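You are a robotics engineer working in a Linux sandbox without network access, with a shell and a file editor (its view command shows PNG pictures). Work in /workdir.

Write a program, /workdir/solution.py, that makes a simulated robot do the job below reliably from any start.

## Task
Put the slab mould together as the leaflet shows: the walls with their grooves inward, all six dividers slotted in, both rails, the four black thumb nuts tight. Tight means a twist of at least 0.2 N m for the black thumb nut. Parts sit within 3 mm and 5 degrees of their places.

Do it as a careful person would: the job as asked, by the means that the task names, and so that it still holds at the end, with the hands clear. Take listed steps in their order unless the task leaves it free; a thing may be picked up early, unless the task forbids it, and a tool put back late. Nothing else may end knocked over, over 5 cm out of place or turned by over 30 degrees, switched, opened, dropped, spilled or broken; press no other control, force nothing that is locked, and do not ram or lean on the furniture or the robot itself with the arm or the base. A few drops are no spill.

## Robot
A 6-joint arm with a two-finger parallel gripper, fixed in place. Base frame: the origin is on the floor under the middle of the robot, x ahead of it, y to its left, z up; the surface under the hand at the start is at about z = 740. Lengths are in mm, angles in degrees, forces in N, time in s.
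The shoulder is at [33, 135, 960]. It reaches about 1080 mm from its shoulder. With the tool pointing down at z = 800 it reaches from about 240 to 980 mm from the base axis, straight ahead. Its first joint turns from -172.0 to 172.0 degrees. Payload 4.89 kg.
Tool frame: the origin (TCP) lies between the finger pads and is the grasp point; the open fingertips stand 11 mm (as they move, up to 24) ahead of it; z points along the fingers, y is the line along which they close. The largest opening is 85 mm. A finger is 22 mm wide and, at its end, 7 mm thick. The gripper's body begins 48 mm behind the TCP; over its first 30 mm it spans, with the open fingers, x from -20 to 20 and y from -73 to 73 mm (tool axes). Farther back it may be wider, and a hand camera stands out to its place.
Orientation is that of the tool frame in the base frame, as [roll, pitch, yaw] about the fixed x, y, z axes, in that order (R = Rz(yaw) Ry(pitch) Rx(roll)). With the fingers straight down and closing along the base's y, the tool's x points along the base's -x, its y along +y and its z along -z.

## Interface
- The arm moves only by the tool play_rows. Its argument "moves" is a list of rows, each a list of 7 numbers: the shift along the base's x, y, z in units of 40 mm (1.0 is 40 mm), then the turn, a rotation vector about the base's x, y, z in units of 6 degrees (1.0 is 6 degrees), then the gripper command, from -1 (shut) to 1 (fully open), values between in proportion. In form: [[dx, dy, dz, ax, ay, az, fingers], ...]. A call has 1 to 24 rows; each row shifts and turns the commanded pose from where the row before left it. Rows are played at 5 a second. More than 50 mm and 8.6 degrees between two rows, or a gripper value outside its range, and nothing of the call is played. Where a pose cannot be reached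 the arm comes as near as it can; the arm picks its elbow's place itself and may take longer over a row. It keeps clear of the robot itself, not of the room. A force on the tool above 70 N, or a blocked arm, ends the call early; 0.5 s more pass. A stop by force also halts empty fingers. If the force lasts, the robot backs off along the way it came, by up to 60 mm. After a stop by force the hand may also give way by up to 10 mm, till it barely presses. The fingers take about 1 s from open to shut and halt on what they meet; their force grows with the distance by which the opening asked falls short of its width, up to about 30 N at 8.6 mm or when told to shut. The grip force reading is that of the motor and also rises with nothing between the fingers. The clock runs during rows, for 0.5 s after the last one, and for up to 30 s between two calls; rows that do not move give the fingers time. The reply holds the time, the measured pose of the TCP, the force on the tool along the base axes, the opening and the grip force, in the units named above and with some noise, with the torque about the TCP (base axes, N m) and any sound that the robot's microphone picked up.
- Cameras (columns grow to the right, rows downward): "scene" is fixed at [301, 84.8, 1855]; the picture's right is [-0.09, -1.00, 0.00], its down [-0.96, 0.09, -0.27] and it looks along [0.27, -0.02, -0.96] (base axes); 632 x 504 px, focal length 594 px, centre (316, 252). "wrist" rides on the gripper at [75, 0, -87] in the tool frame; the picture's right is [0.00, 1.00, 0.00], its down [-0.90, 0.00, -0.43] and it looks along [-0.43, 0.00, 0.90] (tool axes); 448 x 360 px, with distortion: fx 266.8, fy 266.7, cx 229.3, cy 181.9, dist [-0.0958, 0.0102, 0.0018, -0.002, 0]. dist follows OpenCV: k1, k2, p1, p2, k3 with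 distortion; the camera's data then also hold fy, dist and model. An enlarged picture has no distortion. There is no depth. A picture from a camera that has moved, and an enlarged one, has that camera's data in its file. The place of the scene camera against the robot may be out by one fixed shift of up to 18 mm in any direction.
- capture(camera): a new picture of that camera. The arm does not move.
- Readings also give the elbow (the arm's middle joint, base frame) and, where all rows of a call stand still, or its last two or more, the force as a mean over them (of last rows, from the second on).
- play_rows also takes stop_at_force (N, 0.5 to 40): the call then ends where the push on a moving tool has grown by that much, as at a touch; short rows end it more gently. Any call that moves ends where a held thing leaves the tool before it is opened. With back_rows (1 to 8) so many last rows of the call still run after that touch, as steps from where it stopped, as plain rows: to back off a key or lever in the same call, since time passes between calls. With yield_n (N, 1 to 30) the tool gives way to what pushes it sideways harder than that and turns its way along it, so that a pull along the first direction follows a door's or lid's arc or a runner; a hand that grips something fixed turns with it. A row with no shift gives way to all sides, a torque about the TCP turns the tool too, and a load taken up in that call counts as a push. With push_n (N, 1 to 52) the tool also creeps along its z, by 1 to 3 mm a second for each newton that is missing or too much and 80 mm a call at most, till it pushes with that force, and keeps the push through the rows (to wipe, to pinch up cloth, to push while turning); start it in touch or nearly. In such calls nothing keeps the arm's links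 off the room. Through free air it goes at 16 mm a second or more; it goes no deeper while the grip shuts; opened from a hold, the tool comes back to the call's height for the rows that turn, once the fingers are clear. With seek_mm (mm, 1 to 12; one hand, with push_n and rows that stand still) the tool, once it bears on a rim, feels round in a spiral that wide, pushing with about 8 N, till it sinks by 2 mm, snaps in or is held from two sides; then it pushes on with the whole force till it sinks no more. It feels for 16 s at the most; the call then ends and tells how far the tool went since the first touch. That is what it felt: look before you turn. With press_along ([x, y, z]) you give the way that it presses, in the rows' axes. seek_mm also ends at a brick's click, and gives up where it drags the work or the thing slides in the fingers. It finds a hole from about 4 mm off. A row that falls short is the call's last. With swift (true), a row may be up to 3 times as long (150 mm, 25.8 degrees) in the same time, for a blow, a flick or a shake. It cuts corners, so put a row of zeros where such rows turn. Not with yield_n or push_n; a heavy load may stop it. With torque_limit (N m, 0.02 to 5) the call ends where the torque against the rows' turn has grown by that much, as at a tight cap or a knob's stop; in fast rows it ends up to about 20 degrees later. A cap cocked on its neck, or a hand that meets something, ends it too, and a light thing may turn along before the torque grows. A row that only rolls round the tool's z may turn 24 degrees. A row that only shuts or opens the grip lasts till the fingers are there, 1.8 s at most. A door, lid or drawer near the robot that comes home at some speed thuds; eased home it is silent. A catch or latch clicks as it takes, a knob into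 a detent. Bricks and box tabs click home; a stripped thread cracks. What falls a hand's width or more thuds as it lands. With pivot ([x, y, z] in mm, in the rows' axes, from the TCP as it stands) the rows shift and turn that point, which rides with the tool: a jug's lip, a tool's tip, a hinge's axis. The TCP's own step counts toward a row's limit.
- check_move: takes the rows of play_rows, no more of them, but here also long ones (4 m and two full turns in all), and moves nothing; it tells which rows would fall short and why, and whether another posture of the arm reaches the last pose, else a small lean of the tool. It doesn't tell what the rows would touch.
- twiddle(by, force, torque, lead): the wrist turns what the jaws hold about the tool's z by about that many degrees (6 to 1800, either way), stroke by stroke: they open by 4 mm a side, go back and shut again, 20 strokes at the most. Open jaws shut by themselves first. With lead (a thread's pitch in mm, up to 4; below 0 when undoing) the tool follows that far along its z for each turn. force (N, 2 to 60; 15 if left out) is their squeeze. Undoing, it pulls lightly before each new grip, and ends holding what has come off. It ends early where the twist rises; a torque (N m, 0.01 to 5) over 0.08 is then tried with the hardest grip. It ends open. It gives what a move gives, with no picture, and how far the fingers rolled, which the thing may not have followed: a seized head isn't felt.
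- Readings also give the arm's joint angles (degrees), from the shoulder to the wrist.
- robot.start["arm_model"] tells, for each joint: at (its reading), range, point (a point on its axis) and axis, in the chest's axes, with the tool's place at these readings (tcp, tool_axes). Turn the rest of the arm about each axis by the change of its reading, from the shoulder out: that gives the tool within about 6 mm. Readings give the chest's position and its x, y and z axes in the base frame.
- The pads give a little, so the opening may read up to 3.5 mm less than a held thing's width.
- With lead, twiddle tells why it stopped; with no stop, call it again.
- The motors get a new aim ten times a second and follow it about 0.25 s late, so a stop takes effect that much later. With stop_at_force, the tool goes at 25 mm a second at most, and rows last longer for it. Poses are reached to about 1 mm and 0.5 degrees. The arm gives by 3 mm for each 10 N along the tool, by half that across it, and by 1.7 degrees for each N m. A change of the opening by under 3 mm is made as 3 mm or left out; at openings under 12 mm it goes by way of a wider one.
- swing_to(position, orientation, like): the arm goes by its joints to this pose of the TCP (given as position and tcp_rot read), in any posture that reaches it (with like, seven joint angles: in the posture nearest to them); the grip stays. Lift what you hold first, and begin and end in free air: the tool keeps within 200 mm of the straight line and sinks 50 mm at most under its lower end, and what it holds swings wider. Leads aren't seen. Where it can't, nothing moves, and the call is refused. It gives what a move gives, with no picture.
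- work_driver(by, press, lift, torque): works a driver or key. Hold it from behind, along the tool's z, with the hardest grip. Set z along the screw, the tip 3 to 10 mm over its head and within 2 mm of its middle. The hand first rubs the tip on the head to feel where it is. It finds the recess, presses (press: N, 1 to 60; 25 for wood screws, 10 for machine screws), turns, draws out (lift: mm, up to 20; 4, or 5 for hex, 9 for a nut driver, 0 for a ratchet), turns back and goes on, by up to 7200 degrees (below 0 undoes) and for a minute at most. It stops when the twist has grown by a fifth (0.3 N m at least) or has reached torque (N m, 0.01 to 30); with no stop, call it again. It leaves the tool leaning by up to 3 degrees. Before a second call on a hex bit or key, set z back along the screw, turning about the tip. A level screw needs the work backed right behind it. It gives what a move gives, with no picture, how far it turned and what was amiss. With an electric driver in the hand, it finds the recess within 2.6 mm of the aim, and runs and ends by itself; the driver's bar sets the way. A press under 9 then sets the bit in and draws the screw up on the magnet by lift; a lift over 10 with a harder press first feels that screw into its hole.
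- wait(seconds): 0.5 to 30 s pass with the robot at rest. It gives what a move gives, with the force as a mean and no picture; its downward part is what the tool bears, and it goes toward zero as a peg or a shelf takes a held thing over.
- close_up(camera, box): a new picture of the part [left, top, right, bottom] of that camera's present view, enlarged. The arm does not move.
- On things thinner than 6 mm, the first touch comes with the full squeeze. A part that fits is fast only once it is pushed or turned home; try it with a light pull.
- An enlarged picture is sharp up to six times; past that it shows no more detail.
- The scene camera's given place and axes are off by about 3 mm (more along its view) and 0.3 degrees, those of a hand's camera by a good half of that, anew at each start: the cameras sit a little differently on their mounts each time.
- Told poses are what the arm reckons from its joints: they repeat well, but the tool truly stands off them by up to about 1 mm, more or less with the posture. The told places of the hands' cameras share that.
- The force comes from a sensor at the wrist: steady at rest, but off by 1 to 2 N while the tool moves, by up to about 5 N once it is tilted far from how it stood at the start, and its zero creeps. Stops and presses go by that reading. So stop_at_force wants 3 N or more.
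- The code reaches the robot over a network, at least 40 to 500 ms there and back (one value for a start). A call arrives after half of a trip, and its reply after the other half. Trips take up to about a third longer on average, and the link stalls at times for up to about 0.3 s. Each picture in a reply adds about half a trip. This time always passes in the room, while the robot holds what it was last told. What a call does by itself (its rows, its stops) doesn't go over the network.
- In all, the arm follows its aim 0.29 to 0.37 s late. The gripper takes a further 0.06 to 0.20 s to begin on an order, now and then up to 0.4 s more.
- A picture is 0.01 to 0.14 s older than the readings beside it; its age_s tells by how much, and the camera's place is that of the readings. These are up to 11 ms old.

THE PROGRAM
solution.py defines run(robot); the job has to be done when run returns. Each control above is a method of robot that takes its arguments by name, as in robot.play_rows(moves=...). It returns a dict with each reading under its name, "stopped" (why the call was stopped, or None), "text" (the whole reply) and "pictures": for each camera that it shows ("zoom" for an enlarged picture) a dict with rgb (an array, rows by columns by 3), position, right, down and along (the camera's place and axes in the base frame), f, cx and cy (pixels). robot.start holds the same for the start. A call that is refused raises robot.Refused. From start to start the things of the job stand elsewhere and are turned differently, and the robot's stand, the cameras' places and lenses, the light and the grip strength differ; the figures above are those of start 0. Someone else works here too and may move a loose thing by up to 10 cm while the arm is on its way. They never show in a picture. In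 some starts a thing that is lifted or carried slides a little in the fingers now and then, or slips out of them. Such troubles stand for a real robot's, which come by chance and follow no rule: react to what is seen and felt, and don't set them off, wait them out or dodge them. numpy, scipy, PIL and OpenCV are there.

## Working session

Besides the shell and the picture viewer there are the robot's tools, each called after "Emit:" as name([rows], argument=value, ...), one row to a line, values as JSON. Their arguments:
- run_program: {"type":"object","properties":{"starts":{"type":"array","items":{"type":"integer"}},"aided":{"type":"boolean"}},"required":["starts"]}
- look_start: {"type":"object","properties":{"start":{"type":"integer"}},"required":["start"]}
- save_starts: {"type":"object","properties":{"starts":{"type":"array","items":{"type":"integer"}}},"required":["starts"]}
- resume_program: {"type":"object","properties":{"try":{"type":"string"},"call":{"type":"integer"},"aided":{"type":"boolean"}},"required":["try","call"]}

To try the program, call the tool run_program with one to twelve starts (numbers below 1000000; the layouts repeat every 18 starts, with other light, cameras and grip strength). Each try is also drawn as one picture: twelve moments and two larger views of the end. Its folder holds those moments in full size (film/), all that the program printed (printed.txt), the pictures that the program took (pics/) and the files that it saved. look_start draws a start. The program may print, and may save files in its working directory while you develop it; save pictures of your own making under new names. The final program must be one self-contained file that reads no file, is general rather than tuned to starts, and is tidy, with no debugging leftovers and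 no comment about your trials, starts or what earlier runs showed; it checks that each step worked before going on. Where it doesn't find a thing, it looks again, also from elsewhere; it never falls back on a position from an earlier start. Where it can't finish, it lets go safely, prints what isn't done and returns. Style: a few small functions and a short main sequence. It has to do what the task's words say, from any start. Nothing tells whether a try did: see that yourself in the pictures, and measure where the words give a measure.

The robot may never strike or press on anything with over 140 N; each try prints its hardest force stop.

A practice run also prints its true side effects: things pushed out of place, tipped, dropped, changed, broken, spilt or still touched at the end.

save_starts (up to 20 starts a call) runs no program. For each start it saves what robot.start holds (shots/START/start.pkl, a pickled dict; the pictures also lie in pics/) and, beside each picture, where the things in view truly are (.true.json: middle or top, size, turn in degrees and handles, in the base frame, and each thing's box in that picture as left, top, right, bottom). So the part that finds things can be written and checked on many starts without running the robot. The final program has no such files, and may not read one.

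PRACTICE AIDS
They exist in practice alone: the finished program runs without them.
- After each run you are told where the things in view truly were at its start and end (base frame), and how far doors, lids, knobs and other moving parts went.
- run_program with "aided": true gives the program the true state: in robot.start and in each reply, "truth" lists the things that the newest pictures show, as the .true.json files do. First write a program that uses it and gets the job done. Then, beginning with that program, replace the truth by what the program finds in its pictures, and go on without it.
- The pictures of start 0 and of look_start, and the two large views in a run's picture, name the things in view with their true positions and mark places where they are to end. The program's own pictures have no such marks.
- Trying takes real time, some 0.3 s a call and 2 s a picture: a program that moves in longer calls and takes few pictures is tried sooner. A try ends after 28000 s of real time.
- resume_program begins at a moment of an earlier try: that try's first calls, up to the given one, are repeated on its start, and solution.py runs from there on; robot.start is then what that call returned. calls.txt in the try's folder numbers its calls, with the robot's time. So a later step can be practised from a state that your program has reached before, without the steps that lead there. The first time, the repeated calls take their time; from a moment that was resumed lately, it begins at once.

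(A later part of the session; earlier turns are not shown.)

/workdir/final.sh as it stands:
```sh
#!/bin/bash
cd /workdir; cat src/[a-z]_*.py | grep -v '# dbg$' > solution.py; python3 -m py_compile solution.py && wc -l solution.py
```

```bash
cd /workdir; ./final.sh; awk 'length>120' solution.py | wc -l; sed -n 1,420p solution.py
```

```text
1561 solution.py
0
"""Puts the slab mould together: long walls, end walls, long dividers, cross dividers, rails, thumb nuts.

The hand camera finds the parts by their colour and fits their outlines. Each part is measured again in the fingers,
lowered into its seat by feel and checked with a touch on its top. One that slips or is moved is looked for and
stood up again. Lengths are in mm, angles in degrees, and poses are 4 x 4 matrices in the robot's base frame.
"""
import itertools
from contextlib import suppress
from functools import cache
from typing import NamedTuple

import cv2
import numpy as np
from scipy.optimize import least_squares
from scipy.spatial.transform import Rotation

TABLE = 740.0           # height of the bench
FLOOR = TABLE + 19.5    # height of the mould's floor
STUD_X, STUD_Y, STUD_TOP = 116.0, 93.5, 68.5


class Trouble(Exception):
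    """A step went wrong in a way that calls for another look."""


class Stuck(Exception):
    """The job can't go on."""


# ---------------------------------------------------------------- poses

def pose(x=0.0, y=0.0, z=0.0, yaw=0.0, pitch=0.0, roll=0.0):
    T = np.eye(4)
    T[:3, :3] = Rotation.from_euler('xyz', [roll, pitch, yaw], degrees=True).as_matrix()
    T[:3, 3] = x, y, z
    return T


def twist(d):
    """The pose for a shift (mm) and a rotation vector (degrees), or a pose for each row of them."""
    T = np.tile(np.eye(4), d.shape[:-1] + (1, 1))
    T[..., :3, :3], T[..., :3, 3] = Rotation.from_rotvec(d[..., 3:], degrees=True).as_matrix(), d[..., :3]
    return T


def untwist(T):
    return np.r_[T[:3, 3], Rotation.from_matrix(T[:3, :3]).as_rotvec(degrees=True)]


def apply(T, points):
    return np.asarray(points, float) @ T[:3, :3].T + T[:3, 3]


def bearing_of(v):
    return np.degrees(np.arctan2(v[1], v[0]))


def yaw_of(T):
    return bearing_of(T[:2, 0])


def level(T, z):
    return pose(*T[:2, 3], z, yaw_of(T))


def unit(v):
    return v / np.maximum(np.linalg.norm(v, axis=-1, keepdims=True), 1e-9)


def wrap(angle):
    return (angle + 180.0) % 360.0 - 180.0


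def tilt_of(T):
    return np.degrees(np.arccos(np.clip(T[2, 2], -1, 1)))


def grid_over(box, step=np.inf):
    axes = [np.linspace(a, b, int((b - a) / step) + 2) for a, b in zip(*box)]
    return np.array(list(itertools.product(*axes)))


inv, norm = np.linalg.inv, np.linalg.norm


# ---------------------------------------------------------------- the parts

class Shape:
    """A kind of part. Its origin is the middle of its top, x its length, +y its grooved side.

    cuts are (x, width) of grooves `deep` into the +y side, or of slots from height slot[0] to slot[1].
    colour is (warmth, greenness, weight of brightness); rest is the height of its top as laid out.
    hold is where it is best gripped: how far off its middle, and how far down the fingertips reach.
    """

    def __init__(self, name, size, colour, rest, hold=None, cuts=(), deep=0.0, slot=None, holes=(), bevel=0.0):
        self.name, self.size, self.colour, self.rest = name, np.array(size, float), colour, rest
        self.hold, self.cuts, self.deep, self.bevel = hold, cuts, deep, bevel
        a, b, h = size[0] / 2, size[1] / 2, size[2]
        ends = [-a] + [x + s * w / 2 for x, w in cuts for s in (-1, 1)] + [a]
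        boxes = [[(x0, -b, -h), (x1, b, 0)] for x0, x1 in zip(ends[::2], ends[1::2])]
        if cuts:
            low, high = slot or (-h, 0)
            boxes.append([(-a, -b, low), (a, b - deep, high)])
        self.boxes, self.hull = np.array(boxes, float), np.array([[(-a, -b, -h), (a, b, 0)]])
        self.cores = self.boxes + np.array([[bevel] * 3, [-bevel] * 3])
        self.edges = np.vstack([box_edges(*core) for core in self.cores])
        marks = [ring(x, y, r, -1) for x, y, r in holes]
        if deep or (slot and slot[1] < 0):
            for x, w in cuts:
                for s in (-1, 1):
                    marks.append(line((x + s * w / 2, b - (deep or 2 * b) + 1, 0), (x + s * w / 2, b - 1, 0),
                                      (-s, 0, 0), 0.5))
        self.marks = np.vstack(marks) if marks else np.zeros((0, 9))
        spots = ([(b - k, 0) for k in (1.5, 2.5, 3.5)] if deep or not slot else
                 [(0, z) for z in np.linspace(2, 18, 5) * (1 if slot[1] == 0 else -1) - h * (slot[1] == 0)])
        self.hollows = np.array([(x + dx, y, z) for x, _ in cuts for dx in (-1, 0, 1) for y, z in spots])


def line(p, q, outward=(0, 0, 0), step=2.0):
    """Rows of (point, tangent, outward direction) along a line."""
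    p, q = np.array(p, float), np.array(q, float)
    n = int(np.clip(norm(q - p) / step, 5, 70))
    points = p + (np.arange(n)[:, None] + 1) / (n + 1) * (q - p)
    return np.hstack([points, np.tile(np.r_[unit(q - p), outward], (n, 1))])


def ring(x, y, r, sign):
    a = np.radians(np.arange(0, 360, 15 if sign < 0 else 5))
    c, s, o = np.cos(a), np.sin(a), np.zeros(len(a))
    return np.stack([x + r * c, y + r * s, o, -s, c, o, sign * c, sign * s, o], 1)


def box_edges(low, high):
    corners = list(itertools.product(*zip(low, high)))
    return np.vstack([line(p, q, step=2.0 if p[0] != q[0] or p[2] != q[2] else 0.7)
                      for p, q in itertools.combinations(corners, 2) if np.sum(np.not_equal(p, q)) == 1])


WOOD = (0.48, 0.08, 1.0)
BASE = Shape('base', (290, 230, 0.6), (-0.025, 0.045, 3.0), FLOOR)
LONG_WALL = Shape('long wall', (264, 24, 45), WOOD, TABLE + 45, (34, 29), [(-STUD_X, 17.2), (STUD_X, 17.2)],
                  deep=5, holes=[(-STUD_X, -2.5, 3.65), (STUD_X, -2.5, 3.65)])
END_WALL = Shape('end wall', (166, 16, 45), WOOD, TABLE + 45, (0, 29), [(-27, 5.2), (27, 5.2)], deep=5, bevel=1.0)
LONG_DIVIDER = Shape('long divider', (223.4, 4, 44), (-0.55, 0.035, 1.0), TABLE + 51, (0, 21),
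                     [(x, 6.5) for x in (-66, -22, 22, 66)], slot=(-44, -23), bevel=0.5)
CROSS_DIVIDER = Shape('cross divider', (155.6, 4, 44), (-0.01, -0.01, 3.0), TABLE + 51, (0, 21),
                      [(-27, 5), (27, 5)], slot=(-21, 0), bevel=0.5)
RAIL = Shape('rail', (212, 20, 9), (0.68, 0.01, 0.0), TABLE + 21, (10, 7.5),
             holes=[(-STUD_Y, 0, 3.85), (STUD_Y, 0, 3.85)], bevel=0.4)
NUT = Shape('thumb nut', (25, 25, 16), (-0.02, -0.01, -2.0), TABLE + 16, (0, 14))
LEAFLET = Shape('leaflet', (420, 20, 0.6), (0.0, 0.0, 3.0), TABLE)
SEAM = Shape('foot of the side wall', (640, 14, 0.6), (0.0, 0.0, -10.0), TABLE)
RIM = Shape('long wall in its place', LONG_WALL.size, WOOD, FLOOR + 45)
WALLS, DIVIDERS = (LONG_WALL, END_WALL), (LONG_DIVIDER, CROSS_DIVIDER)
CORNERS = [(sx * STUD_X, sy * STUD_Y) for sx, sy in ((1, 1), (-1, -1), (1, -1), (-1, 1))]
BASE_BOXES = np.array([[(-145, -115, -20), (145, 115, 0)]] +
                      [[(x - 3, y - 3, 0), (x + 3, y + 3, STUD_TOP)] for x, y in CORNERS])
CELL_BOXES = np.array([[(-103, -76, 44), (103, 76, 45)]])  # the mould's open top

# A leaflet's frame: the middle of its foot, with y to the back. It leans back, here as a flight of steps.
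BOARD_BOXES = np.array([[(-213, 10 * k - 3, 0), (213, 150, 19 * (k + 1))] for k in range(14)])
FRONT_BOXES = np.array([[(-2000, -2000, 0), (2000, -560, 50)]])  # where the bench ends
BENCH = np.array([[(-2000, -2000, -50), (2000, 2000, 0)]]), pose(z=TABLE)

# The stretch of rack or rest under each part that is laid out on one.
STAND_BOXES = {shape: np.array([[(-x, -y, 0), (x, y, z)]]) for shape, x, y, z in
               ((LONG_DIVIDER, 55, 20, 20), (CROSS_DIVIDER, 55, 20, 20), (RAIL, 65, 30, 12))}

# The room's frame: the bench's far left corner. The walls, room for switches on them, and the next workplace's leaflet.
ROOM_BOXES = np.array([[(0, 0, 0), (2000, 500, 900)], [(-500, -2000, 0), (0, 500, 900)],
                       [(0, -2000, 290), (16, 0, 900)], *(BOARD_BOXES + (1228, -190, 0))])
WORK_BOXES = np.array([[(x, y - 95, 0), (x + 100, y, 0)] for x in range(10, 1100, 100) for y in range(-30, -700, -95)])

# The leaflet's steps: the part, its seats on the base, what it slots into, and how far down it slides.
STEPS = [(LONG_WALL, [pose(0, -91, 45), pose(0, 91, 45, 180)], None, STUD_TOP),
         (END_WALL, [pose(s * STUD_X, 0, 45, s * 90) for s in (-1, 1)], LONG_WALL, 45.0),
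         (LONG_DIVIDER, [pose(0, y, 44) for y in (-27, 27)], END_WALL, 45.0),
         (CROSS_DIVIDER, [pose(x, 0, 44, 90) for x in (-22, 22, -66, 66)], LONG_DIVIDER, 45.0),
         (RAIL, [pose(s * STUD_X, 0, 54, 90) for s in (-1, 1)], None, STUD_TOP - 45),
         (NUT, [pose(x, y, 70) for x, y in CORNERS], None, STUD_TOP - 54)]
SEATS = [(shape, seat, mate, slide) for shape, seats, mate, slide in STEPS for seat in seats]


# ---------------------------------------------------------------- pictures

def tones(rgb):
    """Brightness, warmth and greenness on a log scale, which leaves the last two alone under shade."""
    r, g, b = np.moveaxis(np.log(rgb + 4.0), -1, 0)
    return np.stack([(r + g + b) / 3, r - b, g - (r + b) / 2], -1)


def grey_of(views):
    """The tones of the grey bench, which is most of what is light and smooth in wide pictures."""
    t = tones(cv2.blur(np.vstack([view.rgb for view in views]), (5, 5)))
    rough = cv2.morphologyEx(t[..., 0], cv2.MORPH_GRADIENT, np.ones((15, 15)))
    return np.median(t[(rough < np.median(rough)) & (t[..., 0] > np.median(t[..., 0]) - 0.4)], 0)


def likeness(shape, t):
    """How much tones (taken against grey) look like that part; only differences of this matter."""
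    warm, green, weight = shape.colour
    return weight * t[..., 0] - np.hypot((t[..., 1] - warm) / 0.2, (t[..., 2] - green) / 0.035)


class View:
    """A picture with its camera; `fix` corrects the told place of that camera."""

    def __init__(self, picture, grey, fix):
        self.rgb, self.grey, self.fix = picture['rgb'].astype(np.float32), grey, fix
        self.told = pose(*picture['position'])
        axes = np.column_stack([picture[k] for k in ('right', 'down', 'along')])
        self.told[:3, :3] = Rotation.from_matrix(axes).as_matrix()
        self.f, self.centre = picture['f'], np.array([picture['cx'], picture['cy']]) - 0.5
        self.size = np.array(self.rgb.shape[1::-1])

    @property
    def pose(self):
        return self.told @ self.fix

    @property
    def horizon(self):
        """The first row that the fingers can reach into."""
        return max(int(self.centre[1] + 0.12 * self.f), 0)

    def project(self, points):
        p = apply(inv(self.pose), points)
        return p[..., :2] / np.maximum(p[..., 2:], 1.0) * self.f + self.centre

    def inside(self, uv, margin=0.0):
        return ((uv >= margin) & (uv <= self.size - 1 - margin)).all(-1)

    def sample(self, uv, image=None):
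        uv = uv.astype(np.float32)
        return cv2.remap(self.rgb if image is None else image, uv[..., 0], uv[..., 1], cv2.INTER_LINEAR,
                         borderMode=cv2.BORDER_REPLICATE)


def reach_of_rays(boxes, T, eye, points, grow=0.0):
    """Where each ray from the eye through a point first meets the boxes: 1 is at the point, inf a miss."""
    back = inv(T)
    origin = apply(back, eye)
    step = apply(back, points) - origin
    step[abs(step) < 1e-9] = 1e-9
    low = (boxes[:, None, 0] - grow - origin) / step
    high = (boxes[:, None, 1] + grow - origin) / step
    enter, leave = np.minimum(low, high).max(-1), np.maximum(low, high).min(-1)
    return np.where((enter < leave) & (leave > 0), enter, np.inf).min(0)


def outline(shape, eye):
    """Rows of (point, tangent, outward) along the edges of a part that show from the eye, all in its frame."""
    if shape is NUT:
        rim = ring(0, 0, shape.size[0] / 2 + 0.3, 1)
        rim[:, 2] = np.where(((eye - rim[:, :3]) * rim[:, 6:]).sum(1) > 0, -10.3, -0.8)
        return rim
    points, tangents = shape.edges[:, :3], shape.edges[:, 3:6]
    across = unit(np.cross(tangents, points - eye))
    found = [shape.marks] if eye[2] > 0 else []
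    for out in (across, -across):
        clear = [np.isinf(reach_of_rays(shape.cores, np.eye(4), eye, points + d * out))
                 for d in (0.05, shape.bevel + 1.0, -0.05)]
        found.append(np.hstack([points + shape.bevel * out, tangents, out])[clear[0] & clear[1] & ~clear[2]])
    return np.vstack(found)


def showing(pieces, T, eye, blockers):
    """For each (shape, place) of a group at T: the shape and its unhidden outline in the group's frame."""
    for shape, place in pieces:
        rows = outline(shape, apply(inv(T @ place), eye))
        rows = np.hstack([apply(place, rows[:, :3]), rows[:, 3:6] @ place[:3, :3].T, rows[:, 6:] @ place[:3, :3].T])
        others = [(s.boxes, T @ p) for s, p in pieces if p is not place and s is not BASE]
        for boxes, where in list(blockers) + others:
            rows = rows[reach_of_rays(boxes, where, eye, apply(T, rows[:, :3]), 1.0) > 1.0]
        yield shape, rows


def alone(shape):
    return [(shape, np.eye(4))]


class Traces:
    """Colour profiles across the expected outline of a part in one view, and how edge-like each spot is."""

    def __init__(self, shape, rows, T, view, span):
        self.view, self.points, self.slack = view, rows[:, :3], 0.5 * (shape is NUT)
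        self.uv = view.project(apply(T, self.points))
        along, out = (view.project(apply(T, self.points + 0.1 * rows[:, k:k + 3])) - self.uv for k in (3, 6))
        along = unit(along)
        self.normal = unit(out - along * (out * along).sum(1, keepdims=True))
        self.mm = apply(inv(view.pose) @ T, self.points)[:, 2] / view.f
        self.half = int(np.clip(span / np.median(self.mm), 3, 200)) + 6
        grid = self.uv[:, None] + np.arange(-self.half, self.half + 1)[:, None] * self.normal[:, None]
        self.rgb = np.mean([view.sample(grid + k * along[:, None]) for k in (-2, -1, 0, 1, 2)], 0)
        like = likeness(shape, tones(self.rgb) - view.grey).astype(np.float32)
        step = cv2.filter2D(like, -1, np.float32([[1, 2, 1, 0, -1, -2, -1]]) / 4, borderType=cv2.BORDER_REPLICATE)
        self.step = np.maximum(step, 0) * view.inside(grid, 2)

    def offsets(self, T):
        """How far (px) the outline would lie outward of the traces' middles with the part at T."""
        return ((self.view.project(apply(T, self.points)) - self.uv) * self.normal).sum(1)

    def slopes(self, T):
        return (np.stack([self.offsets(T @ nudge) for nudge in NUDGES], 1) - self.offsets(T)[:, None]) / 0.05

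    def pick(self, T, span):
        """The best edge within span (mm) of the outline at T: its offset (px) and its weight."""
        k, rows = np.arange(2 * self.half + 1), np.arange(len(self.uv))[:, None]
        away = (k - self.half - self.offsets(T)[:, None]) / np.maximum(span / self.mm, 1.5)[:, None]
        peaks = self.step >= cv2.dilate(self.step, np.ones((1, 3)))
        merit = np.minimum(self.step, 2.0) * peaks * np.exp(-0.5 * away ** 2) * (abs(away) < 2)
        best = 5 + merit[:, 5:-5].argmax(1)[:, None]
        near = self.rgb[rows, best + np.arange(-4, 5)]
        contrast = unit(near[:, 1:3].mean(1) - near[:, -3:-1].mean(1))
        fall = np.maximum(-np.diff((near * contrast[:, None]).sum(-1)), 0) * [0.3, 0.8, 1, 1, 1, 1, 0.8, 0.3]
        fine = (fall ** 2 * np.arange(-3.5, 4)).sum(1) / ((fall ** 2).sum(1) + 1e-6)
        strength = self.step[rows, best][:, 0] * (merit[rows, best][:, 0] > 0)
        return best[:, 0] - self.half + fine, np.clip((strength - 0.25) / 0.5, 0, 1)


NUDGES = [twist(0.05 * d) for d in np.eye(6)]


def traces_of(pieces, T, views, blockers, span):
    """The views are all taken from one place."""
    traces = []
    for shape, rows in showing(pieces, T, views[0].pose[:3, 3], blockers) if views else ():
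        for view in views:
            seen = rows[view.inside(view.project(apply(T, rows[:, :3])), 4)]
            if len(seen):
                traces.append(Traces(shape, seen, T, view, span))
    return traces


def lattice(*ranges):
    return np.array(list(itertools.product(*[np.linspace(-r, r, 15) if r else [0.0] for r in ranges])))


def search(pieces, T, views, blockers, steps):
    """The pose, one of those twists away from T, whose outline lies best on edges."""
    ranges = abs(steps).max(0)
    lever = np.radians(ranges[3:].max()) * pieces[0][0].size[0] / 2
    traces = traces_of(pieces, T, views, blockers, ranges[:3].max() + lever)
    score = -0.01 * norm(steps / np.maximum(ranges, 1e-9), axis=1) * (1 + sum(len(t.points) for t in traces))
    for t in traces:
        blur = max(0.7, ranges[:3].max() / 14 / np.median(t.mm))
        wide = cv2.dilate(np.minimum(t.step, 1.5), np.ones((1, 2 * int(blur) + 1)))
        wide = cv2.GaussianBlur(wide, (2 * int(2 * blur) + 1, 1), blur)
        at = np.clip(np.rint(steps @ t.slopes(T).T).astype(int) + t.half, 0, 2 * t.half)
        score = score + wide[np.arange(len(wide)), at].sum(1)
    return T @ twist(steps[score.argmax()])


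def fit(pieces, T, views, blockers, sigma):
    """Settles T on the edges, held to where it began by sigma. Gives the pose and the share of edge found."""
    prior, sigma, share = T, np.array(sigma, float), 0.0
    for spans in ((1.5, 1.0, 0.6), (0.5, 0.35, 0.25)):
        traces = traces_of(pieces, T, views, blockers, 2 * spans[0])
        for span in spans if traces else ():
            H = np.diag(1 / sigma ** 2)
            g = -H @ untwist(inv(prior) @ T)
            hits = []
            for t in traces:
                at, weight = t.pick(T, span + t.slack)
                miss, J = at - t.offsets(T), t.slopes(T)
                scale = np.maximum((span + 2 * t.slack) / t.mm, 0.6)
                w = weight / (1 + (miss / scale) ** 2) ** 2 / np.maximum(0.25 / t.mm, 1.0) ** 2
                H, g = H + J.T @ (J * w[:, None]), g + J.T @ (w * miss)
                hits.append((weight > 0.3) & (abs(miss) < np.maximum((0.4 + t.slack) / t.mm, 1.0)))
            T, share = T @ twist(np.linalg.solve(H, g)), np.concatenate(hits).mean()
    return T, share


def find(pieces, T, views, blockers, reach, sigma):
    """Finds a group that lies level within reach (mm) of T. Gives its pose and the share of edge found."""
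    turn = 0.0 if pieces[0][0] is NUT else 50.0 / pieces[0][0].size[0]
    for r in (reach, reach / 4) if reach > 4 else (reach,):
        T = search(pieces, T, views, blockers, lattice(r, r, 0, 0, 0, r * turn * 2))
    return fit(pieces, T, views, blockers, sigma)


def find_slid(shape, T, tcp, views, blockers):
    """Finds a part that was gripped at T. When it slides between the pads it sinks, and tips toward its heavy end."""
    off = 0.0 if shape is NUT else apply(inv(T), tcp)[0]
    tip = -off / (off ** 2 + 28 ** 2)
    way = np.array([tip * shape.hold[1] / 2, 0, -1, 0, np.degrees(tip), 0])
    for low, high in ((0, 13), (-2, 2)):
        T = search(alone(shape), T, views, blockers, np.linspace(low, high, 21)[:, None] * way)
    sigma = 0.7, 0.3, 1, 0.02, 0.01 + abs(off) / 25, 0.003 if shape is NUT else 0.3
    return fit(alone(shape), T, views, blockers, sigma)


def filled(shape, T, views):
    """How much like the part itself its cuts look. Of two ways round, the right one gives less."""
    points = apply(T, shape.hollows)
    seen = [view.sample(uv[None])[0, view.inside(uv, 2)] for view in views for uv in [view.project(points)]]
    return likeness(shape, tones(np.vstack(seen)) - views[0].grey).mean()


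# ---------------------------------------------------------------- arm and hand camera

def downward(x, y, z, yaw):
    """The tool pointing down, with its x (the camera's side) toward yaw."""
    return pose(x, y, z, yaw, 0, 180)


def raised(T, dz):
    return pose(z=dz) @ T


def tip_of(opening):
    """How far the fingertips stand ahead of the TCP."""
    return 24.3 - 57.0 * (1 - np.sqrt(1 - ((opening / 2 - 5) / 57.0) ** 2))


def hand_boxes(opening):
    """The fingers and the hand's body as boxes in the tool's frame; the last one is the camera."""
    y, z = opening / 2, tip_of(opening)
    finger = np.array([[(-11, y, z - 15), (11, y + 8, z)], [(-12, y, z - 40), (12, y + 14, z - 15)],
                       [(-20, y - 2, z - 52), (20, y + 30, z - 34)], [(-20, y - 2, -80), (20, 73, z - 48)]])
```

```bash
cd /workdir; sed -n 420,900p solution.py
```

```text
                       [(-20, y - 2, z - 52), (20, y + 30, z - 34)], [(-20, y - 2, -80), (20, 73, z - 48)]])
    body = [[(-20, -40, -80), (20, 40, -48)], [(-68, -45, -160), (45, 45, -68)], [(45, -18, -125), (98, 18, -66)]]
    return np.vstack([finger, np.sort(finger * [1, -1, 1], axis=1), body])


class Arm:
    def __init__(self, robot):
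        self.robot, self.opening, self.bias = robot, 85.0, np.zeros(3)
        self.read(robot.start)
        self.lens, self.gripped_at = robot.start['pictures']['wrist'], self.pose
        self.grey, self.fix = np.zeros(3), np.eye(4)
        self.mount = inv(self.pose) @ View(self.lens, self.grey, self.fix).told
        self.foot = np.add(robot.start['arm_model']['point'][0], robot.start['chest position'])

    def ask(self, control, **arguments):
        try:
            return getattr(self.robot, control)(**arguments)
        except self.robot.Refused as refusal:
            raise Trouble(str(refusal)) from None

    def read(self, reply):
        self.state, self.pose = reply, pose(*(reply['position'] + self.bias), *reply['tcp_rot'][::-1])
        return not reply['stopped']

    def links(self, T):
        """For the tool at T: the wrist's middle, and the axes of the two joints before it."""
        wrist = apply(T, (0, 0, -242))
        x, y = (wrist - self.foot)[:2]
        first = np.arctan2(y, x) - np.arcsin(min(134.0 / np.hypot(x, y), 1.0))
        side = np.array([-np.sin(first), np.cos(first), 0.0])
        return wrist, unit(np.cross(T[:3, 2], side)), side

    def joints(self, T):
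        """For the tool at T: the first and last joint's angle, the wrist's middle and the forearm's end."""
        wrist, out, side = self.links(T)
        last = bearing_of((-out @ T[:3, 0], out @ T[:3, 1]))
        return bearing_of((side[1], -side[0])), last, wrist, wrist - 100 * out - 134 * side

    def wrist(self, T):
        """Points along the middle of the wrist's three housings."""
        wrist, out, side = self.links(T)
        corner = wrist - 100 * out
        ends = [apply(T, [(0, 0, -150), (0, 0, -260)]), (wrist, corner - 25 * out), (corner, corner - 150 * side)]
        return np.vstack([np.linspace(start, end, 6) for start, end in ends])

    def reaches(self, T):
        _, last, _, forearm = self.joints(T)
        return abs(last) < 168 and 130 < norm(forearm - self.foot) < 809

    def clears(self, poses):
        """Whether the robot's own body lets the arm come by way of these poses to the last of them."""
        rows = [self.row(start, end).tolist() for start, end in zip([self.pose] + poses, poses)]
        return '%d (row' % len(rows) not in self.ask('check_move', moves=rows)['text']

    def row(self, start, end):
        turn = Rotation.from_matrix(end[:3, :3] @ start[:3, :3].T).as_rotvec(degrees=True)
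        return np.r_[(end[:3, 3] - start[:3, 3]) / 40, turn / 6, self.opening / 42.5 - 1]

    def rows(self, poses, step=35.0, turn=8.0):
        rows = []
        for start, end in zip([self.pose] + poses, poses):
            whole = self.row(start, end)
            n = int(np.ceil(max(norm(whole[:3]) * 40 / step, norm(whole[3:6]) * 6 / turn, 0.5)))
            rows += [np.r_[whole[:6] / n, whole[6]].tolist()] * n
        return rows

    def still(self, count):
        return [self.row(np.eye(4), np.eye(4)).tolist()] * count

    def play(self, rows, **options):
        """Plays the rows; says whether all of them ran. Only the touch that was asked for may end them early."""
        for k in range(0, len(rows), 24):
            if not self.read(self.ask('play_rows', moves=rows[k:k + 24], **options)):
                if 'left the tool' in self.state['stopped'] or not options:
                    raise Trouble(self.state['stopped'].split(';')[0])
                return False
        return True

    def move(self, *poses, step=35.0, rest=2, **options):
        return self.play(self.rows(list(poses), step) + self.still(rest), **options)

    def feel(self, goal, step=3.0, force=5.0):
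        """Goes slowly toward the goal until it touches something; says whether it came all the way."""
        return self.move(goal, step=step, rest=0, stop_at_force=force)

    @property
    def lowest(self):
        """The height of the lowest fingertip."""
        return apply(self.pose, [(x, 0, tip_of(self.state['grip_width'])) for x in (-11, 11)])[:, 2].min()

    def between(self, start, end):
        """Poses from start to end that turn the hand the way round that its last joint allows."""
        spins = [first + 180 - last for first, last, *_ in map(self.joints, (start, end))]
        tilts = [untwist(T @ inv(downward(0, 0, 0, spin)))[3:] for T, spin in zip((start, end), spins)]
        count, poses = int(max(abs(spins[1] - spins[0]) / 45, norm((end - start)[:2, 3]) / 200)) + 1, []
        for k in np.arange(1, count + 1) / count:
            place, tilt, spin = (a + k * (b - a) for a, b in ((start[:3, 3], end[:3, 3]), tilts, spins))
            poses.append(twist(np.r_[place, tilt]) @ downward(0, 0, 0, spin))
        return poses

    def settle(self, goal):
        """Comes to the goal finely. Tiny steps aren't followed, so an axis that is off swings out and back."""
        for k in itertools.count():
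            self.locate()
            miss = self.row(self.pose, goal)[:6]
            off = abs(miss * [40, 40, 40, 6, 6, 6]) > (0.24, 0.24, 0.8, 0.2, 0.2, 0.08)
            if not off.any() or k == 8:
                return
            swing, fingers = off * [0.07, 0.07, 0.07, 0.2, 0.2, 0.25], self.still(1)[0][6]
            out = swing + off * miss * (0.6 if k else 1.0)
            self.play([[*out, fingers], *self.still(1), [*-swing, fingers], *self.still(2)])

    def agree(self, pairs):
        """Makes readings and pictures tell the same tool pose, from pairs (pose read, camera's told pose)."""
        A = np.vstack([np.hstack([T[:3, :3], np.eye(3)[:, :2]]) for T, _ in pairs])
        v = np.linalg.lstsq(A, np.concatenate([(told - T)[:3, 3] for T, told in pairs]), rcond=None)[0]
        self.mount[:3, :3] = Rotation.from_matrix([(inv(T) @ told)[:3, :3] for T, told in pairs]).mean().as_matrix()
        self.mount[:3, 3], self.bias = v[:3], self.bias + [*v[3:], 0]

    def grip(self, opening):
        self.opening, self.gripped_at = opening, self.pose
        self.play(self.still(6))
        return self.state['grip_width']

    @property
    def camera(self):
        return self.pose @ self.mount @ self.fix

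    def pixels(self, points):
        """Where points lie in the hand camera's own, distorted picture."""
        p = apply(inv(self.camera), points)
        xy = np.clip(p[:, :2] / np.maximum(p[:, 2:], 1.0), -1.5, 1.5)
        k1, k2 = self.lens.get('dist', (0, 0))[:2]
        r = (xy ** 2).sum(1, keepdims=True)
        return xy * (1 + k1 * r + k2 * r * r) * self.lens['f'] + [self.lens['cx'], self.lens['cy']]

    def picture(self, box=None):
        box = [0, 0, *self.lens['rgb'].shape[1::-1]] if box is None else [int(v) for v in box]
        view = View(self.ask('close_up', camera='wrist', box=box)['pictures']['zoom'], self.grey, self.fix)
        self.pose = view.told @ inv(self.mount)
        return view

    def locate(self):
        """A picture tells the hand's pose more finely than a move's readings do."""
        self.picture([200, 160, 250, 200])

    def glance(self):
        """A wide picture, without the part that the fingers reach into."""
        view = self.picture()
        view.size[1], view.rgb = view.horizon, view.rgb[:view.horizon]
        return view

    def look(self, pieces, T, blockers, zoom=2.5, margin=12):
        """Enlarged pictures that between them cover what shows of a group of parts at T."""
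        points = np.vstack([rows[:, :3] for _, rows in showing(pieces, T, self.camera[:3, 3], blockers)])
        size = np.array(self.lens['rgb'].shape[1::-1])
        uv, tile, views = self.pixels(apply(T, points)), size / zoom, []
        uv = uv[((uv > 2) & (uv < size - 2)).all(1)]
        if not len(uv):
            return views
        low, high = np.maximum(uv.min(0) - margin, 0), np.minimum(uv.max(0) + margin, size)
        counts = np.ceil((high - low) / tile).astype(int)
        for cell in itertools.product(*map(range, counts)):
            middle = low + (np.array(cell) + 0.5) * (high - low) / counts
            corner = np.clip(middle - tile / 2, 0, size - tile)
            if (abs(uv - middle) < (high - low) / counts / 2).all(1).sum() >= 8:
                views.append(self.picture(np.r_[corner, corner + tile]))
        return views

    def fingers(self):
        return [(hand_boxes(self.state['grip_width'])[:-2], self.pose)]


# ---------------------------------------------------------------- finding things on the bench

def chart(shape, views, frame, count):
    """A square map of how much each spot looks like that part, at its top and lower down. Steep views count most.

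    frame takes the map's pixels (column, row, 1) to places on the bench.
    """
    spots = np.dstack(np.meshgrid(range(count), range(count))) @ frame[:2, :2].T + frame[:2, 2]
    floor = likeness(shape, np.zeros(3)) - (2.0 if shape in DIVIDERS else 0.6)
    total, weights = 1e-6 * floor, 1e-6
    for view in views:
        rgb = cv2.GaussianBlur(view.rgb, (0, 0), np.clip(shape.size[1] / 18, 0.3, 1.4))
        like = np.maximum(likeness(shape, tones(rgb) - view.grey), floor).astype(np.float32)
        fade = cv2.distanceTransform(np.pad(np.ones(view.size[::-1] - 2, np.uint8), 1), cv2.DIST_C, 3).clip(0, 20)
        lens = np.array([[view.f, 0, view.centre[0]], [0, view.f, view.centre[1]], [0, 0, 1]])
        layers = []
        for z in (shape.rest, shape.rest - 0.8 * shape.size[2]):
            H = lens @ inv(view.pose)[:3] @ np.insert(frame, 2, [0, 0, z], 0)
            layers.append(cv2.warpPerspective(np.dstack([like, fade]), H, (count, count),
                                              flags=cv2.INTER_LINEAR | cv2.WARP_INVERSE_MAP))
        column = np.minimum(*layers)
        like, fade = np.moveaxis(0.6 * layers[0] + 0.4 * column if shape in DIVIDERS else column, -1, 0)
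        weight = fade / (1 + ((spots - view.pose[:2, 3]) ** 2).sum(-1) / 200 ** 2) ** 3
        total, weights = total + weight * like, weights + weight
    return (total / weights).astype(np.float32)


def contrast(shape, image, mm):
    """By how much the part's footprint, laid along the rows at each pixel, stands out from what is around it."""
    length, width = (int(v / mm) // 2 * 2 + 1 for v in shape.size[:2] * (0.7 if shape is NUT else 1.0))
    strip, gap = int(np.clip(width // 2, 2, 4)), 3.0 if shape is NUT else 1.5

    def mean(size, dx=0.0, dy=0.0):
        return np.roll(cv2.blur(image, size), (-round(dy), -round(dx)), (0, 1))

    front, back = (mean((length, strip), dy=s * ((width + strip) / 2 + gap)) for s in (-1, 1))
    ends = np.maximum(*(mean((strip, width), dx=s * ((length + strip) / 2 + gap)) for s in (-1, 1)))
    sides = front if shape in (LEAFLET, SEAM) else np.maximum(front, back)
    return mean((length, width)) - (np.maximum(sides, ends) if shape is NUT else 0.75 * sides + 0.25 * ends)


def candidates(shape, views, near, radius, turn=90.0):
    """Poses within radius and turn of `near` at which that part may lie, as (merit, pose), the likeliest first."""
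    mm = float(np.clip(shape.size[1] / 5, 1.3, 2.5 if shape is NUT else 5.0))
    count = int(2 * (radius + shape.size[0] / 2 + 20) / mm)
    half, near = (count - 1) / 2, level(near, shape.rest)
    frame = near[np.ix_((0, 1, 3), (0, 1, 3))] @ [[mm, 0, -mm * half], [0, mm, -mm * half], [0, 0, 1]]
    image = chart(shape, views, frame, count)
    if shape is LEAFLET:
        image = cv2.morphologyEx(image, cv2.MORPH_CLOSE, np.ones((21, 21)))
    found, kept = [], []
    for yaw in [0.0] if shape is NUT else np.arange(-turn, turn, np.degrees(4 * mm / shape.size[0])):
        turned = cv2.warpAffine(image, cv2.getRotationMatrix2D((half, half), yaw, 1.0), (count, count),
                                borderMode=cv2.BORDER_REPLICATE)
        merit = contrast(shape, turned, mm)
        for row, column in np.argwhere((merit > 0.25) & (merit >= cv2.dilate(merit, np.ones((15, 15))))):
            if np.hypot(row - half, column - half) * mm < radius:
                found.append((merit[row, column], yaw, (column - half) * mm, (row - half) * mm))
    for merit, yaw, x, y in sorted(found, reverse=True)[:1000]:
        T = near @ pose(yaw=yaw) @ pose(x, y)
        if len(kept) < 16 and not any(covers(shape, K, T) for _, K in kept):
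            kept.append((merit, T))
    return kept


def covers(shape, T, other):
    """Whether the middle of the other pose lies on the part at T."""
    return (abs(apply(inv(T), other[:3, 3])[:2]) < shape.size[:2] / 2 + 10).all()


def confirm(pieces, T, views, blockers):
    """Fits a candidate to its edges in the two views that show it best. Gives its pose and the share of edge found."""
    shape = pieces[0][0]
    points = apply(T, shape.edges[::10, :3])

    def flaws(view):
        clear = [reach_of_rays(*blocker, view.pose[:3, 3], points) > 1 for blocker in blockers]
        shown = np.all([view.inside(view.project(points), 6), *clear], 0)
        return norm((view.pose - T)[:2, 3]) + 1000 * (1 - shown.mean())

    reach, sigma = (12.0, (5, 5, 0.05, 0.02, 0.02, 0.01)) if shape is NUT else (5.0, (5, 5, 0.05, 0.02, 0.02, 3))
    best = sorted(views, key=flaws)[:2]
    fits = [find(pieces, T, [view], [], reach, sigma) for view in best if flaws(view) < flaws(best[0]) + 400]
    return max(fits, key=lambda one: one[1])[0], np.mean([share for _, share in fits])


# ---------------------------------------------------------------- finding a part that lies any way up

# The range of tones in which each colour shows, and that of a nut's brass collar.
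TONES = {WOOD: ((-1.3, 0.22, 0.03), (1, 0.9, 0.2)), LONG_DIVIDER.colour: ((-2, -1, -0.15), (1, -0.22, 0.15)),
         RAIL.colour: ((-1.3, 0.45, -0.08), (0.1, 1.2, 0.055)), NUT.colour: ((-4, -0.25, -0.15), (-0.33, 0.25, 0.04)),
         CROSS_DIVIDER.colour: ((0.2, -0.14, -0.06), (2, 0.14, 0.016))}
BRASS = (-2.2, 0.7, 0.15), (1, 3, 1)


def skin_of(shape):
    """Rows of (point, normal times weight) over a part's faces, along their rims, and over its collar if it has one."""
    if shape is NUT:
        out, up = ring(0, 0, 1, -1)[::2, :3], np.tile([0, 0, 1.0], (12, 1))
        faces = [(r * out + z * up, 2 * r * s * up) for r, z, s in ((6, 0, 1), (10, 0, 1), (10.5, -11, -1))]
        faces += [(12 * out + z * up, 35 * out) for z in (-3, -8)]
        rims = [(12.5 * out + z * up, 3 * n) for z, s in ((0, 1), (-11, -1)) for n in (out, s * up)]
        collar = [(5.5 * out - 16 * up, -30 * up), (6.5 * out - 14 * up, 25 * (out - up))]
        return [np.vstack([np.hstack(rows) for rows in kind]) for kind in (faces, rims, collar)]
    counts, axes = np.ceil(shape.size / (12, 9, 9)).astype(int), np.vstack([np.eye(3), -np.eye(3)])

    def spread(side, normal):
        cells = np.where(side, 1, counts)
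        points = ((np.array(list(np.ndindex(*cells))) + 0.5) / cells - 0.5 + side / 2 - (0, 0, 0.5)) * shape.size
        return np.hstack([points, np.tile(normal * (shape.size / cells)[side == 0].prod(), (len(points), 1))])

    rims = [spread(normal + side, normal) for normal in axes for side in axes if not normal[0] and not normal @ side]
    return [np.vstack([spread(normal, normal) for normal in axes]), np.vstack(rims)]


def covered(view, things, grow):
    """Which pixels show any of the things, which are (boxes, pose)."""
    mask = np.zeros(view.rgb.shape[:2], np.uint8)
    for boxes, T in things:
        for corners in (apply(T, grid_over(box + [[-grow], [grow]])) for box in boxes):
            if apply(inv(view.pose), corners)[:, 2].min() > 20:
                cv2.fillConvexPoly(mask, cv2.convexHull(view.project(corners).astype(np.int32)), 1)
    return mask > 0


def evidence(shape, view, room, alike, others):
    """Maps, from -1 to 1, of where a view shows the part's colour, an edge and brass. Known things count for little."""
    t = (tones(cv2.GaussianBlur(view.rgb, (0, 0), 0.7)) - view.grey).astype(np.float32)
    if shape is NUT:  # shade is dark too, but broad
        disc = cv2.getStructuringElement(cv2.MORPH_ELLIPSE, (int(view.f / 22) * 2 + 1,) * 2)
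        t[..., 0] -= np.minimum(cv2.morphologyEx(t[..., 0] * (abs(t[..., 1]) < 0.3), cv2.MORPH_CLOSE, disc), 0)
    own, brass = (np.clip((np.minimum(t - low, high - t) / (0.12, 0.1, 0.015)).min(-1), -1, 1).astype(np.float32)
                  for low, high in (TONES[shape.colour], BRASS))
    edge = np.minimum(cv2.morphologyEx(t, cv2.MORPH_GRADIENT, np.ones((3, 3)))[..., :2].max(-1) / 0.35, 1)
    known = covered(view, alike + others, 1.5)
    same = covered(view, alike, 2.5) | ~covered(view, [(WORK_BOXES, room)], 0)
    own[known] = np.maximum(own[known], -0.4)
    own[same], brass[same] = np.minimum(own[same], -0.05), 0
    maps = np.stack([own, np.where(known, 0.4 * edge, edge) - 0.2, brass])
    maps[:, view.horizon:] = 0
    return maps


def merits(shape, poses, shots):
    """For each pose, how much of the part (mm2) would lie on evidence for it, over all shots (view, evidence)."""
    total, skin = 0.0, skin_of(shape)
    for view, maps in shots:
        M = (inv(view.pose) @ poses).astype(np.float32)
        eyes = -(M[:, None, :3, 3] @ M[:, :3, :3])[:, 0]
        for kind, (rows, image) in enumerate(zip(skin, maps)):
            p = M[:, :3, :3] @ rows[:, :3].T.astype(np.float32) + M[:, :3, 3:]
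            u, v = (p[:, k] / np.maximum(p[:, 2], 1) * float(view.f) + float(view.centre[k]) for k in (0, 1))
            seen = cv2.remap(image, u, v, cv2.INTER_LINEAR)
            ahead = eyes @ rows[:, 3:].T - (rows[:, :3] * rows[:, 3:]).sum(1)
            facing = np.maximum(ahead, 0) / norm(eyes, axis=1)[:, None]
            if kind == 1:
                facing = np.minimum(10 * facing, 3 * norm(rows[:, 3:], axis=1))
            elif shape is CROSS_DIVIDER:  # its steep faces are no lighter than the bench
                seen = np.maximum(seen, seen * np.clip(poses[:, 2, :3] @ unit(rows[:, 3:]).T, 0.15, 1) ** 2)
            elif shape is NUT and kind == 0:  # it may shine
                seen = np.maximum(seen, 0.3 * seen)
            total = total + (seen * facing).sum(1)
    lowest = (poses[:, 2, :3] @ skin[-1][:, :3].T).min(1) + poses[:, 2, 3]
    return total - np.maximum(TABLE - 1 - lowest, 0) * shape.size[0] * len(shots)


def anneal(shape, poses, shots, spread):
    """Breeds ever closer variants of the best of these poses. Gives the best one and its merit."""
    rng, middle = np.random.default_rng(0), pose(z=-shape.size[2] / 2)
    scales = np.r_[1.5, 1, 1, np.degrees(2 / np.array([shape.size[1:].max(), shape.size[0], shape.size[0]]))]
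    for size in np.geomspace(spread, spread / 20, 22):
        merit = merits(shape, poses, shots)
        best = poses[np.argsort(-merit)[:40]]
        steps = 2 * size * scales * rng.normal(size=(500, 6)) * rng.random((500, 6)) ** 2
        poses = np.concatenate([best, rng.choice(best, 500) @ middle @ twist(steps) @ inv(middle)])
    return best[0], merit.max()


def guess(shape, shots, near, radius):
    """The likeliest pose of the part within about that radius."""
    rng, (x, y, _) = np.random.default_rng(0), near
    low, high = (x - radius, y - radius, TABLE + 2), (x + radius, y + radius, TABLE + 90)
    spots = rng.uniform(low, high, (int(radius * 1.5), 1000, 3))
    votes = sum(cv2.remap(cv2.dilate(maps[0], None), view.project(spots).astype(np.float32), None, cv2.INTER_LINEAR)
                for view, maps in shots)
    seeds, found = spots.reshape(-1, 3)[np.argsort(-votes.ravel())], []
    for count in (60, 600, 3000):
        angles = rng.uniform(-1, 1, (3000, 3)) * (180, 25, 180)
        turns = Rotation.from_euler('xyz', angles, degrees=True).as_rotvec(degrees=True)
        poses = twist(np.hstack([rng.choice(seeds[:count], 3000), turns])) @ pose(z=shape.size[2] / 2)
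        found.append(anneal(shape, poses, shots, 5 if shape is NUT else 14))
    return max(found, key=lambda one: one[1])[0]


def refine(shape, T, shots):
    """The best fit near T and its merit. From one side a wall looks much the same lying as standing, its usual way."""
    starts = [guess(shape, shots, T[:3, 3], 20) if shape is NUT and shots else T]
    if shape in WALLS:
        starts.append(level(T @ pose(z=-shape.size[2] / 2), TABLE + shape.size[2]))
    fits = [anneal(shape, start[None], shots, 6) for start in starts]
    return max(fits, key=lambda one: one[1] * (1 + one[0][2, 2] ** 2 / 20))


def slotted(shape, T, views):
    """How plainly a divider's slots show where they would be with it at T."""
    steps = []
    for view in views:
        uv = view.project(apply(T, shape.hollows + np.array([[(0, 0, 0)], [(-7, 0, 0)], [(7, 0, 0)]])))
        slot, left, right = tones(view.sample(uv))[:, view.inside(uv, 2).all(0)]
        steps.append(np.minimum(norm(slot - left, axis=1), norm(slot - right, axis=1)))
    return np.concatenate(steps).sum()


def collar_shows(T, views):
    """Whether there is brass where the top of a nut at T would be: then it is not the right way up."""
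    points = apply(T, np.vstack([ring(0, 0, r, 1)[:, :3] for r in (6, 8, 10, 12)]))
    seen = [tones(view.sample(view.project(points)[None])[0]) - view.grey for view in views]
    return any((t > BRASS[0]).all(1).mean() > 0.05 for t in seen)


def squared(shape, T):
    """A part that is within a few degrees of lying on a face does lie on it."""
    roll, middle = wrap(4 * bearing_of(T[2, [2, 1]])) / 4, pose(z=-shape.size[2] / 2)
    return T @ middle @ pose(roll=-roll) @ inv(middle) if abs(roll) < 5 else T


def right_way_up(shape, T, views, before, whence):
    """A box fits its outline turned over, too. Slots tell a divider's top; a wall lies as before, or fell top first."""
    ways = (T,) if shape is NUT else (T, T @ pose(z=-shape.size[2], roll=180))
    if shape in DIVIDERS:
        return max(ways, key=lambda way: slotted(shape, way, views))
    return max(ways, key=lambda way: way[2, 3] + 15 * way[:2, 2] @ before[:2, 2] + norm((way - whence)[:2, 3]) / 5)


# ---------------------------------------------------------------- grips and room for the hand

CARRY = 905.0    # height of the TCP on its way: what it holds then clears the studs
APPROACH = 50.0  # the last stretch to a grip, which the hand goes along its fingers
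LEAN = 42        # how far the hand can lean with its fingertips on the bench


def above(T):
    return raised(T, max(CARRY - T[2, 3], 0.0))


@cache
def hand_points(opening):
    return np.vstack([grid_over(box, 4 if box[1, 2] > 0 else 12) for box in hand_boxes(opening)])


def gaps(points, obstacles):
    """The distance from each point to the nearest of the obstacles, which are (boxes, pose)."""
    least = np.inf
    for boxes, T in obstacles:
        p = apply(inv(T), points)
        outside = np.maximum(np.maximum(boxes[:, None, 0] - p, p - boxes[:, None, 1]), 0)
        least = np.minimum(least, norm(outside, axis=-1).min(0))
    return least


def clearance(points, obstacles):
    return gaps(points, obstacles).min()


def way_out(points, yaw, obstacles):
    """The shift along the bench that best takes these points into the open, and within easy reach."""
    def crowding(shift):
        along = np.array([gaps(points + k * shift, obstacles) for k in (0.2, 0.4, 0.6, 0.8, 1)])
        beyond = max(abs(norm((points.mean(0) + shift)[:2]) - 640) - 260, 0)
        return 50 * (along == 0).sum() + np.maximum(25 - along[-1], 0).sum() + abs(norm(shift) - 40) / 5 + 5 * beyond

    shifts = [apply(pose(yaw=yaw + turn), (far, 0, 0)) for turn in range(0, 360, 15) for far in (15, 40, 100)]
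    return min(shifts, key=crowding)


class Grip(NamedTuple):
    """A way to take a part: the tool's pose in the part's frame before the jaws close and after, and the width held."""
    cost: float
    before: np.ndarray
    after: np.ndarray
    width: float
    handy: bool = False

    @property
    def opening(self):
        return self.width + (10.0 if self.width > 40 else 16.0)

    def tips(self, T):
        """Where the open fingertips come to stand on a part at T."""
        return apply(T @ self.before, [(0, side * self.opening / 2, tip_of(self.opening)) for side in (-1, 1)])


def tool_on(width, depth, side, along, pitch, roll):
    """The tool's pose over the middle of a face of that width, with the fingertips reaching that deep."""
    deep = depth - 11 * abs(np.sin(np.radians(pitch))) - width / 2 * abs(np.sin(np.radians(roll)))
    return pose(yaw=side) @ pose(along, 0, -deep / 2, 0, pitch, roll) @ downward(0, 0, tip_of(width) - deep / 2, 0)


def grips_of(shape):
    """The ways to grip an upright part. With a handy one it can be seated without a new grip."""
    (best, depth), width = shape.hold, shape.size[1]
    if shape is NUT:
        ways = itertools.product(range(0, 360, 15), [0], range(-36, 37, 6), [0])
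    elif shape in WALLS:
        alongs = [along for along in range(best - 100, best + 101, 20) if abs(along) < 0.3 * shape.size[0]]
        ways = itertools.product((0, 180), alongs, range(-36, 37, 6), range(-12, 13, 4))
    else:
        ways = itertools.product((0, 180), [best], range(-24, 25, 4), (-3, 0, 3))
```

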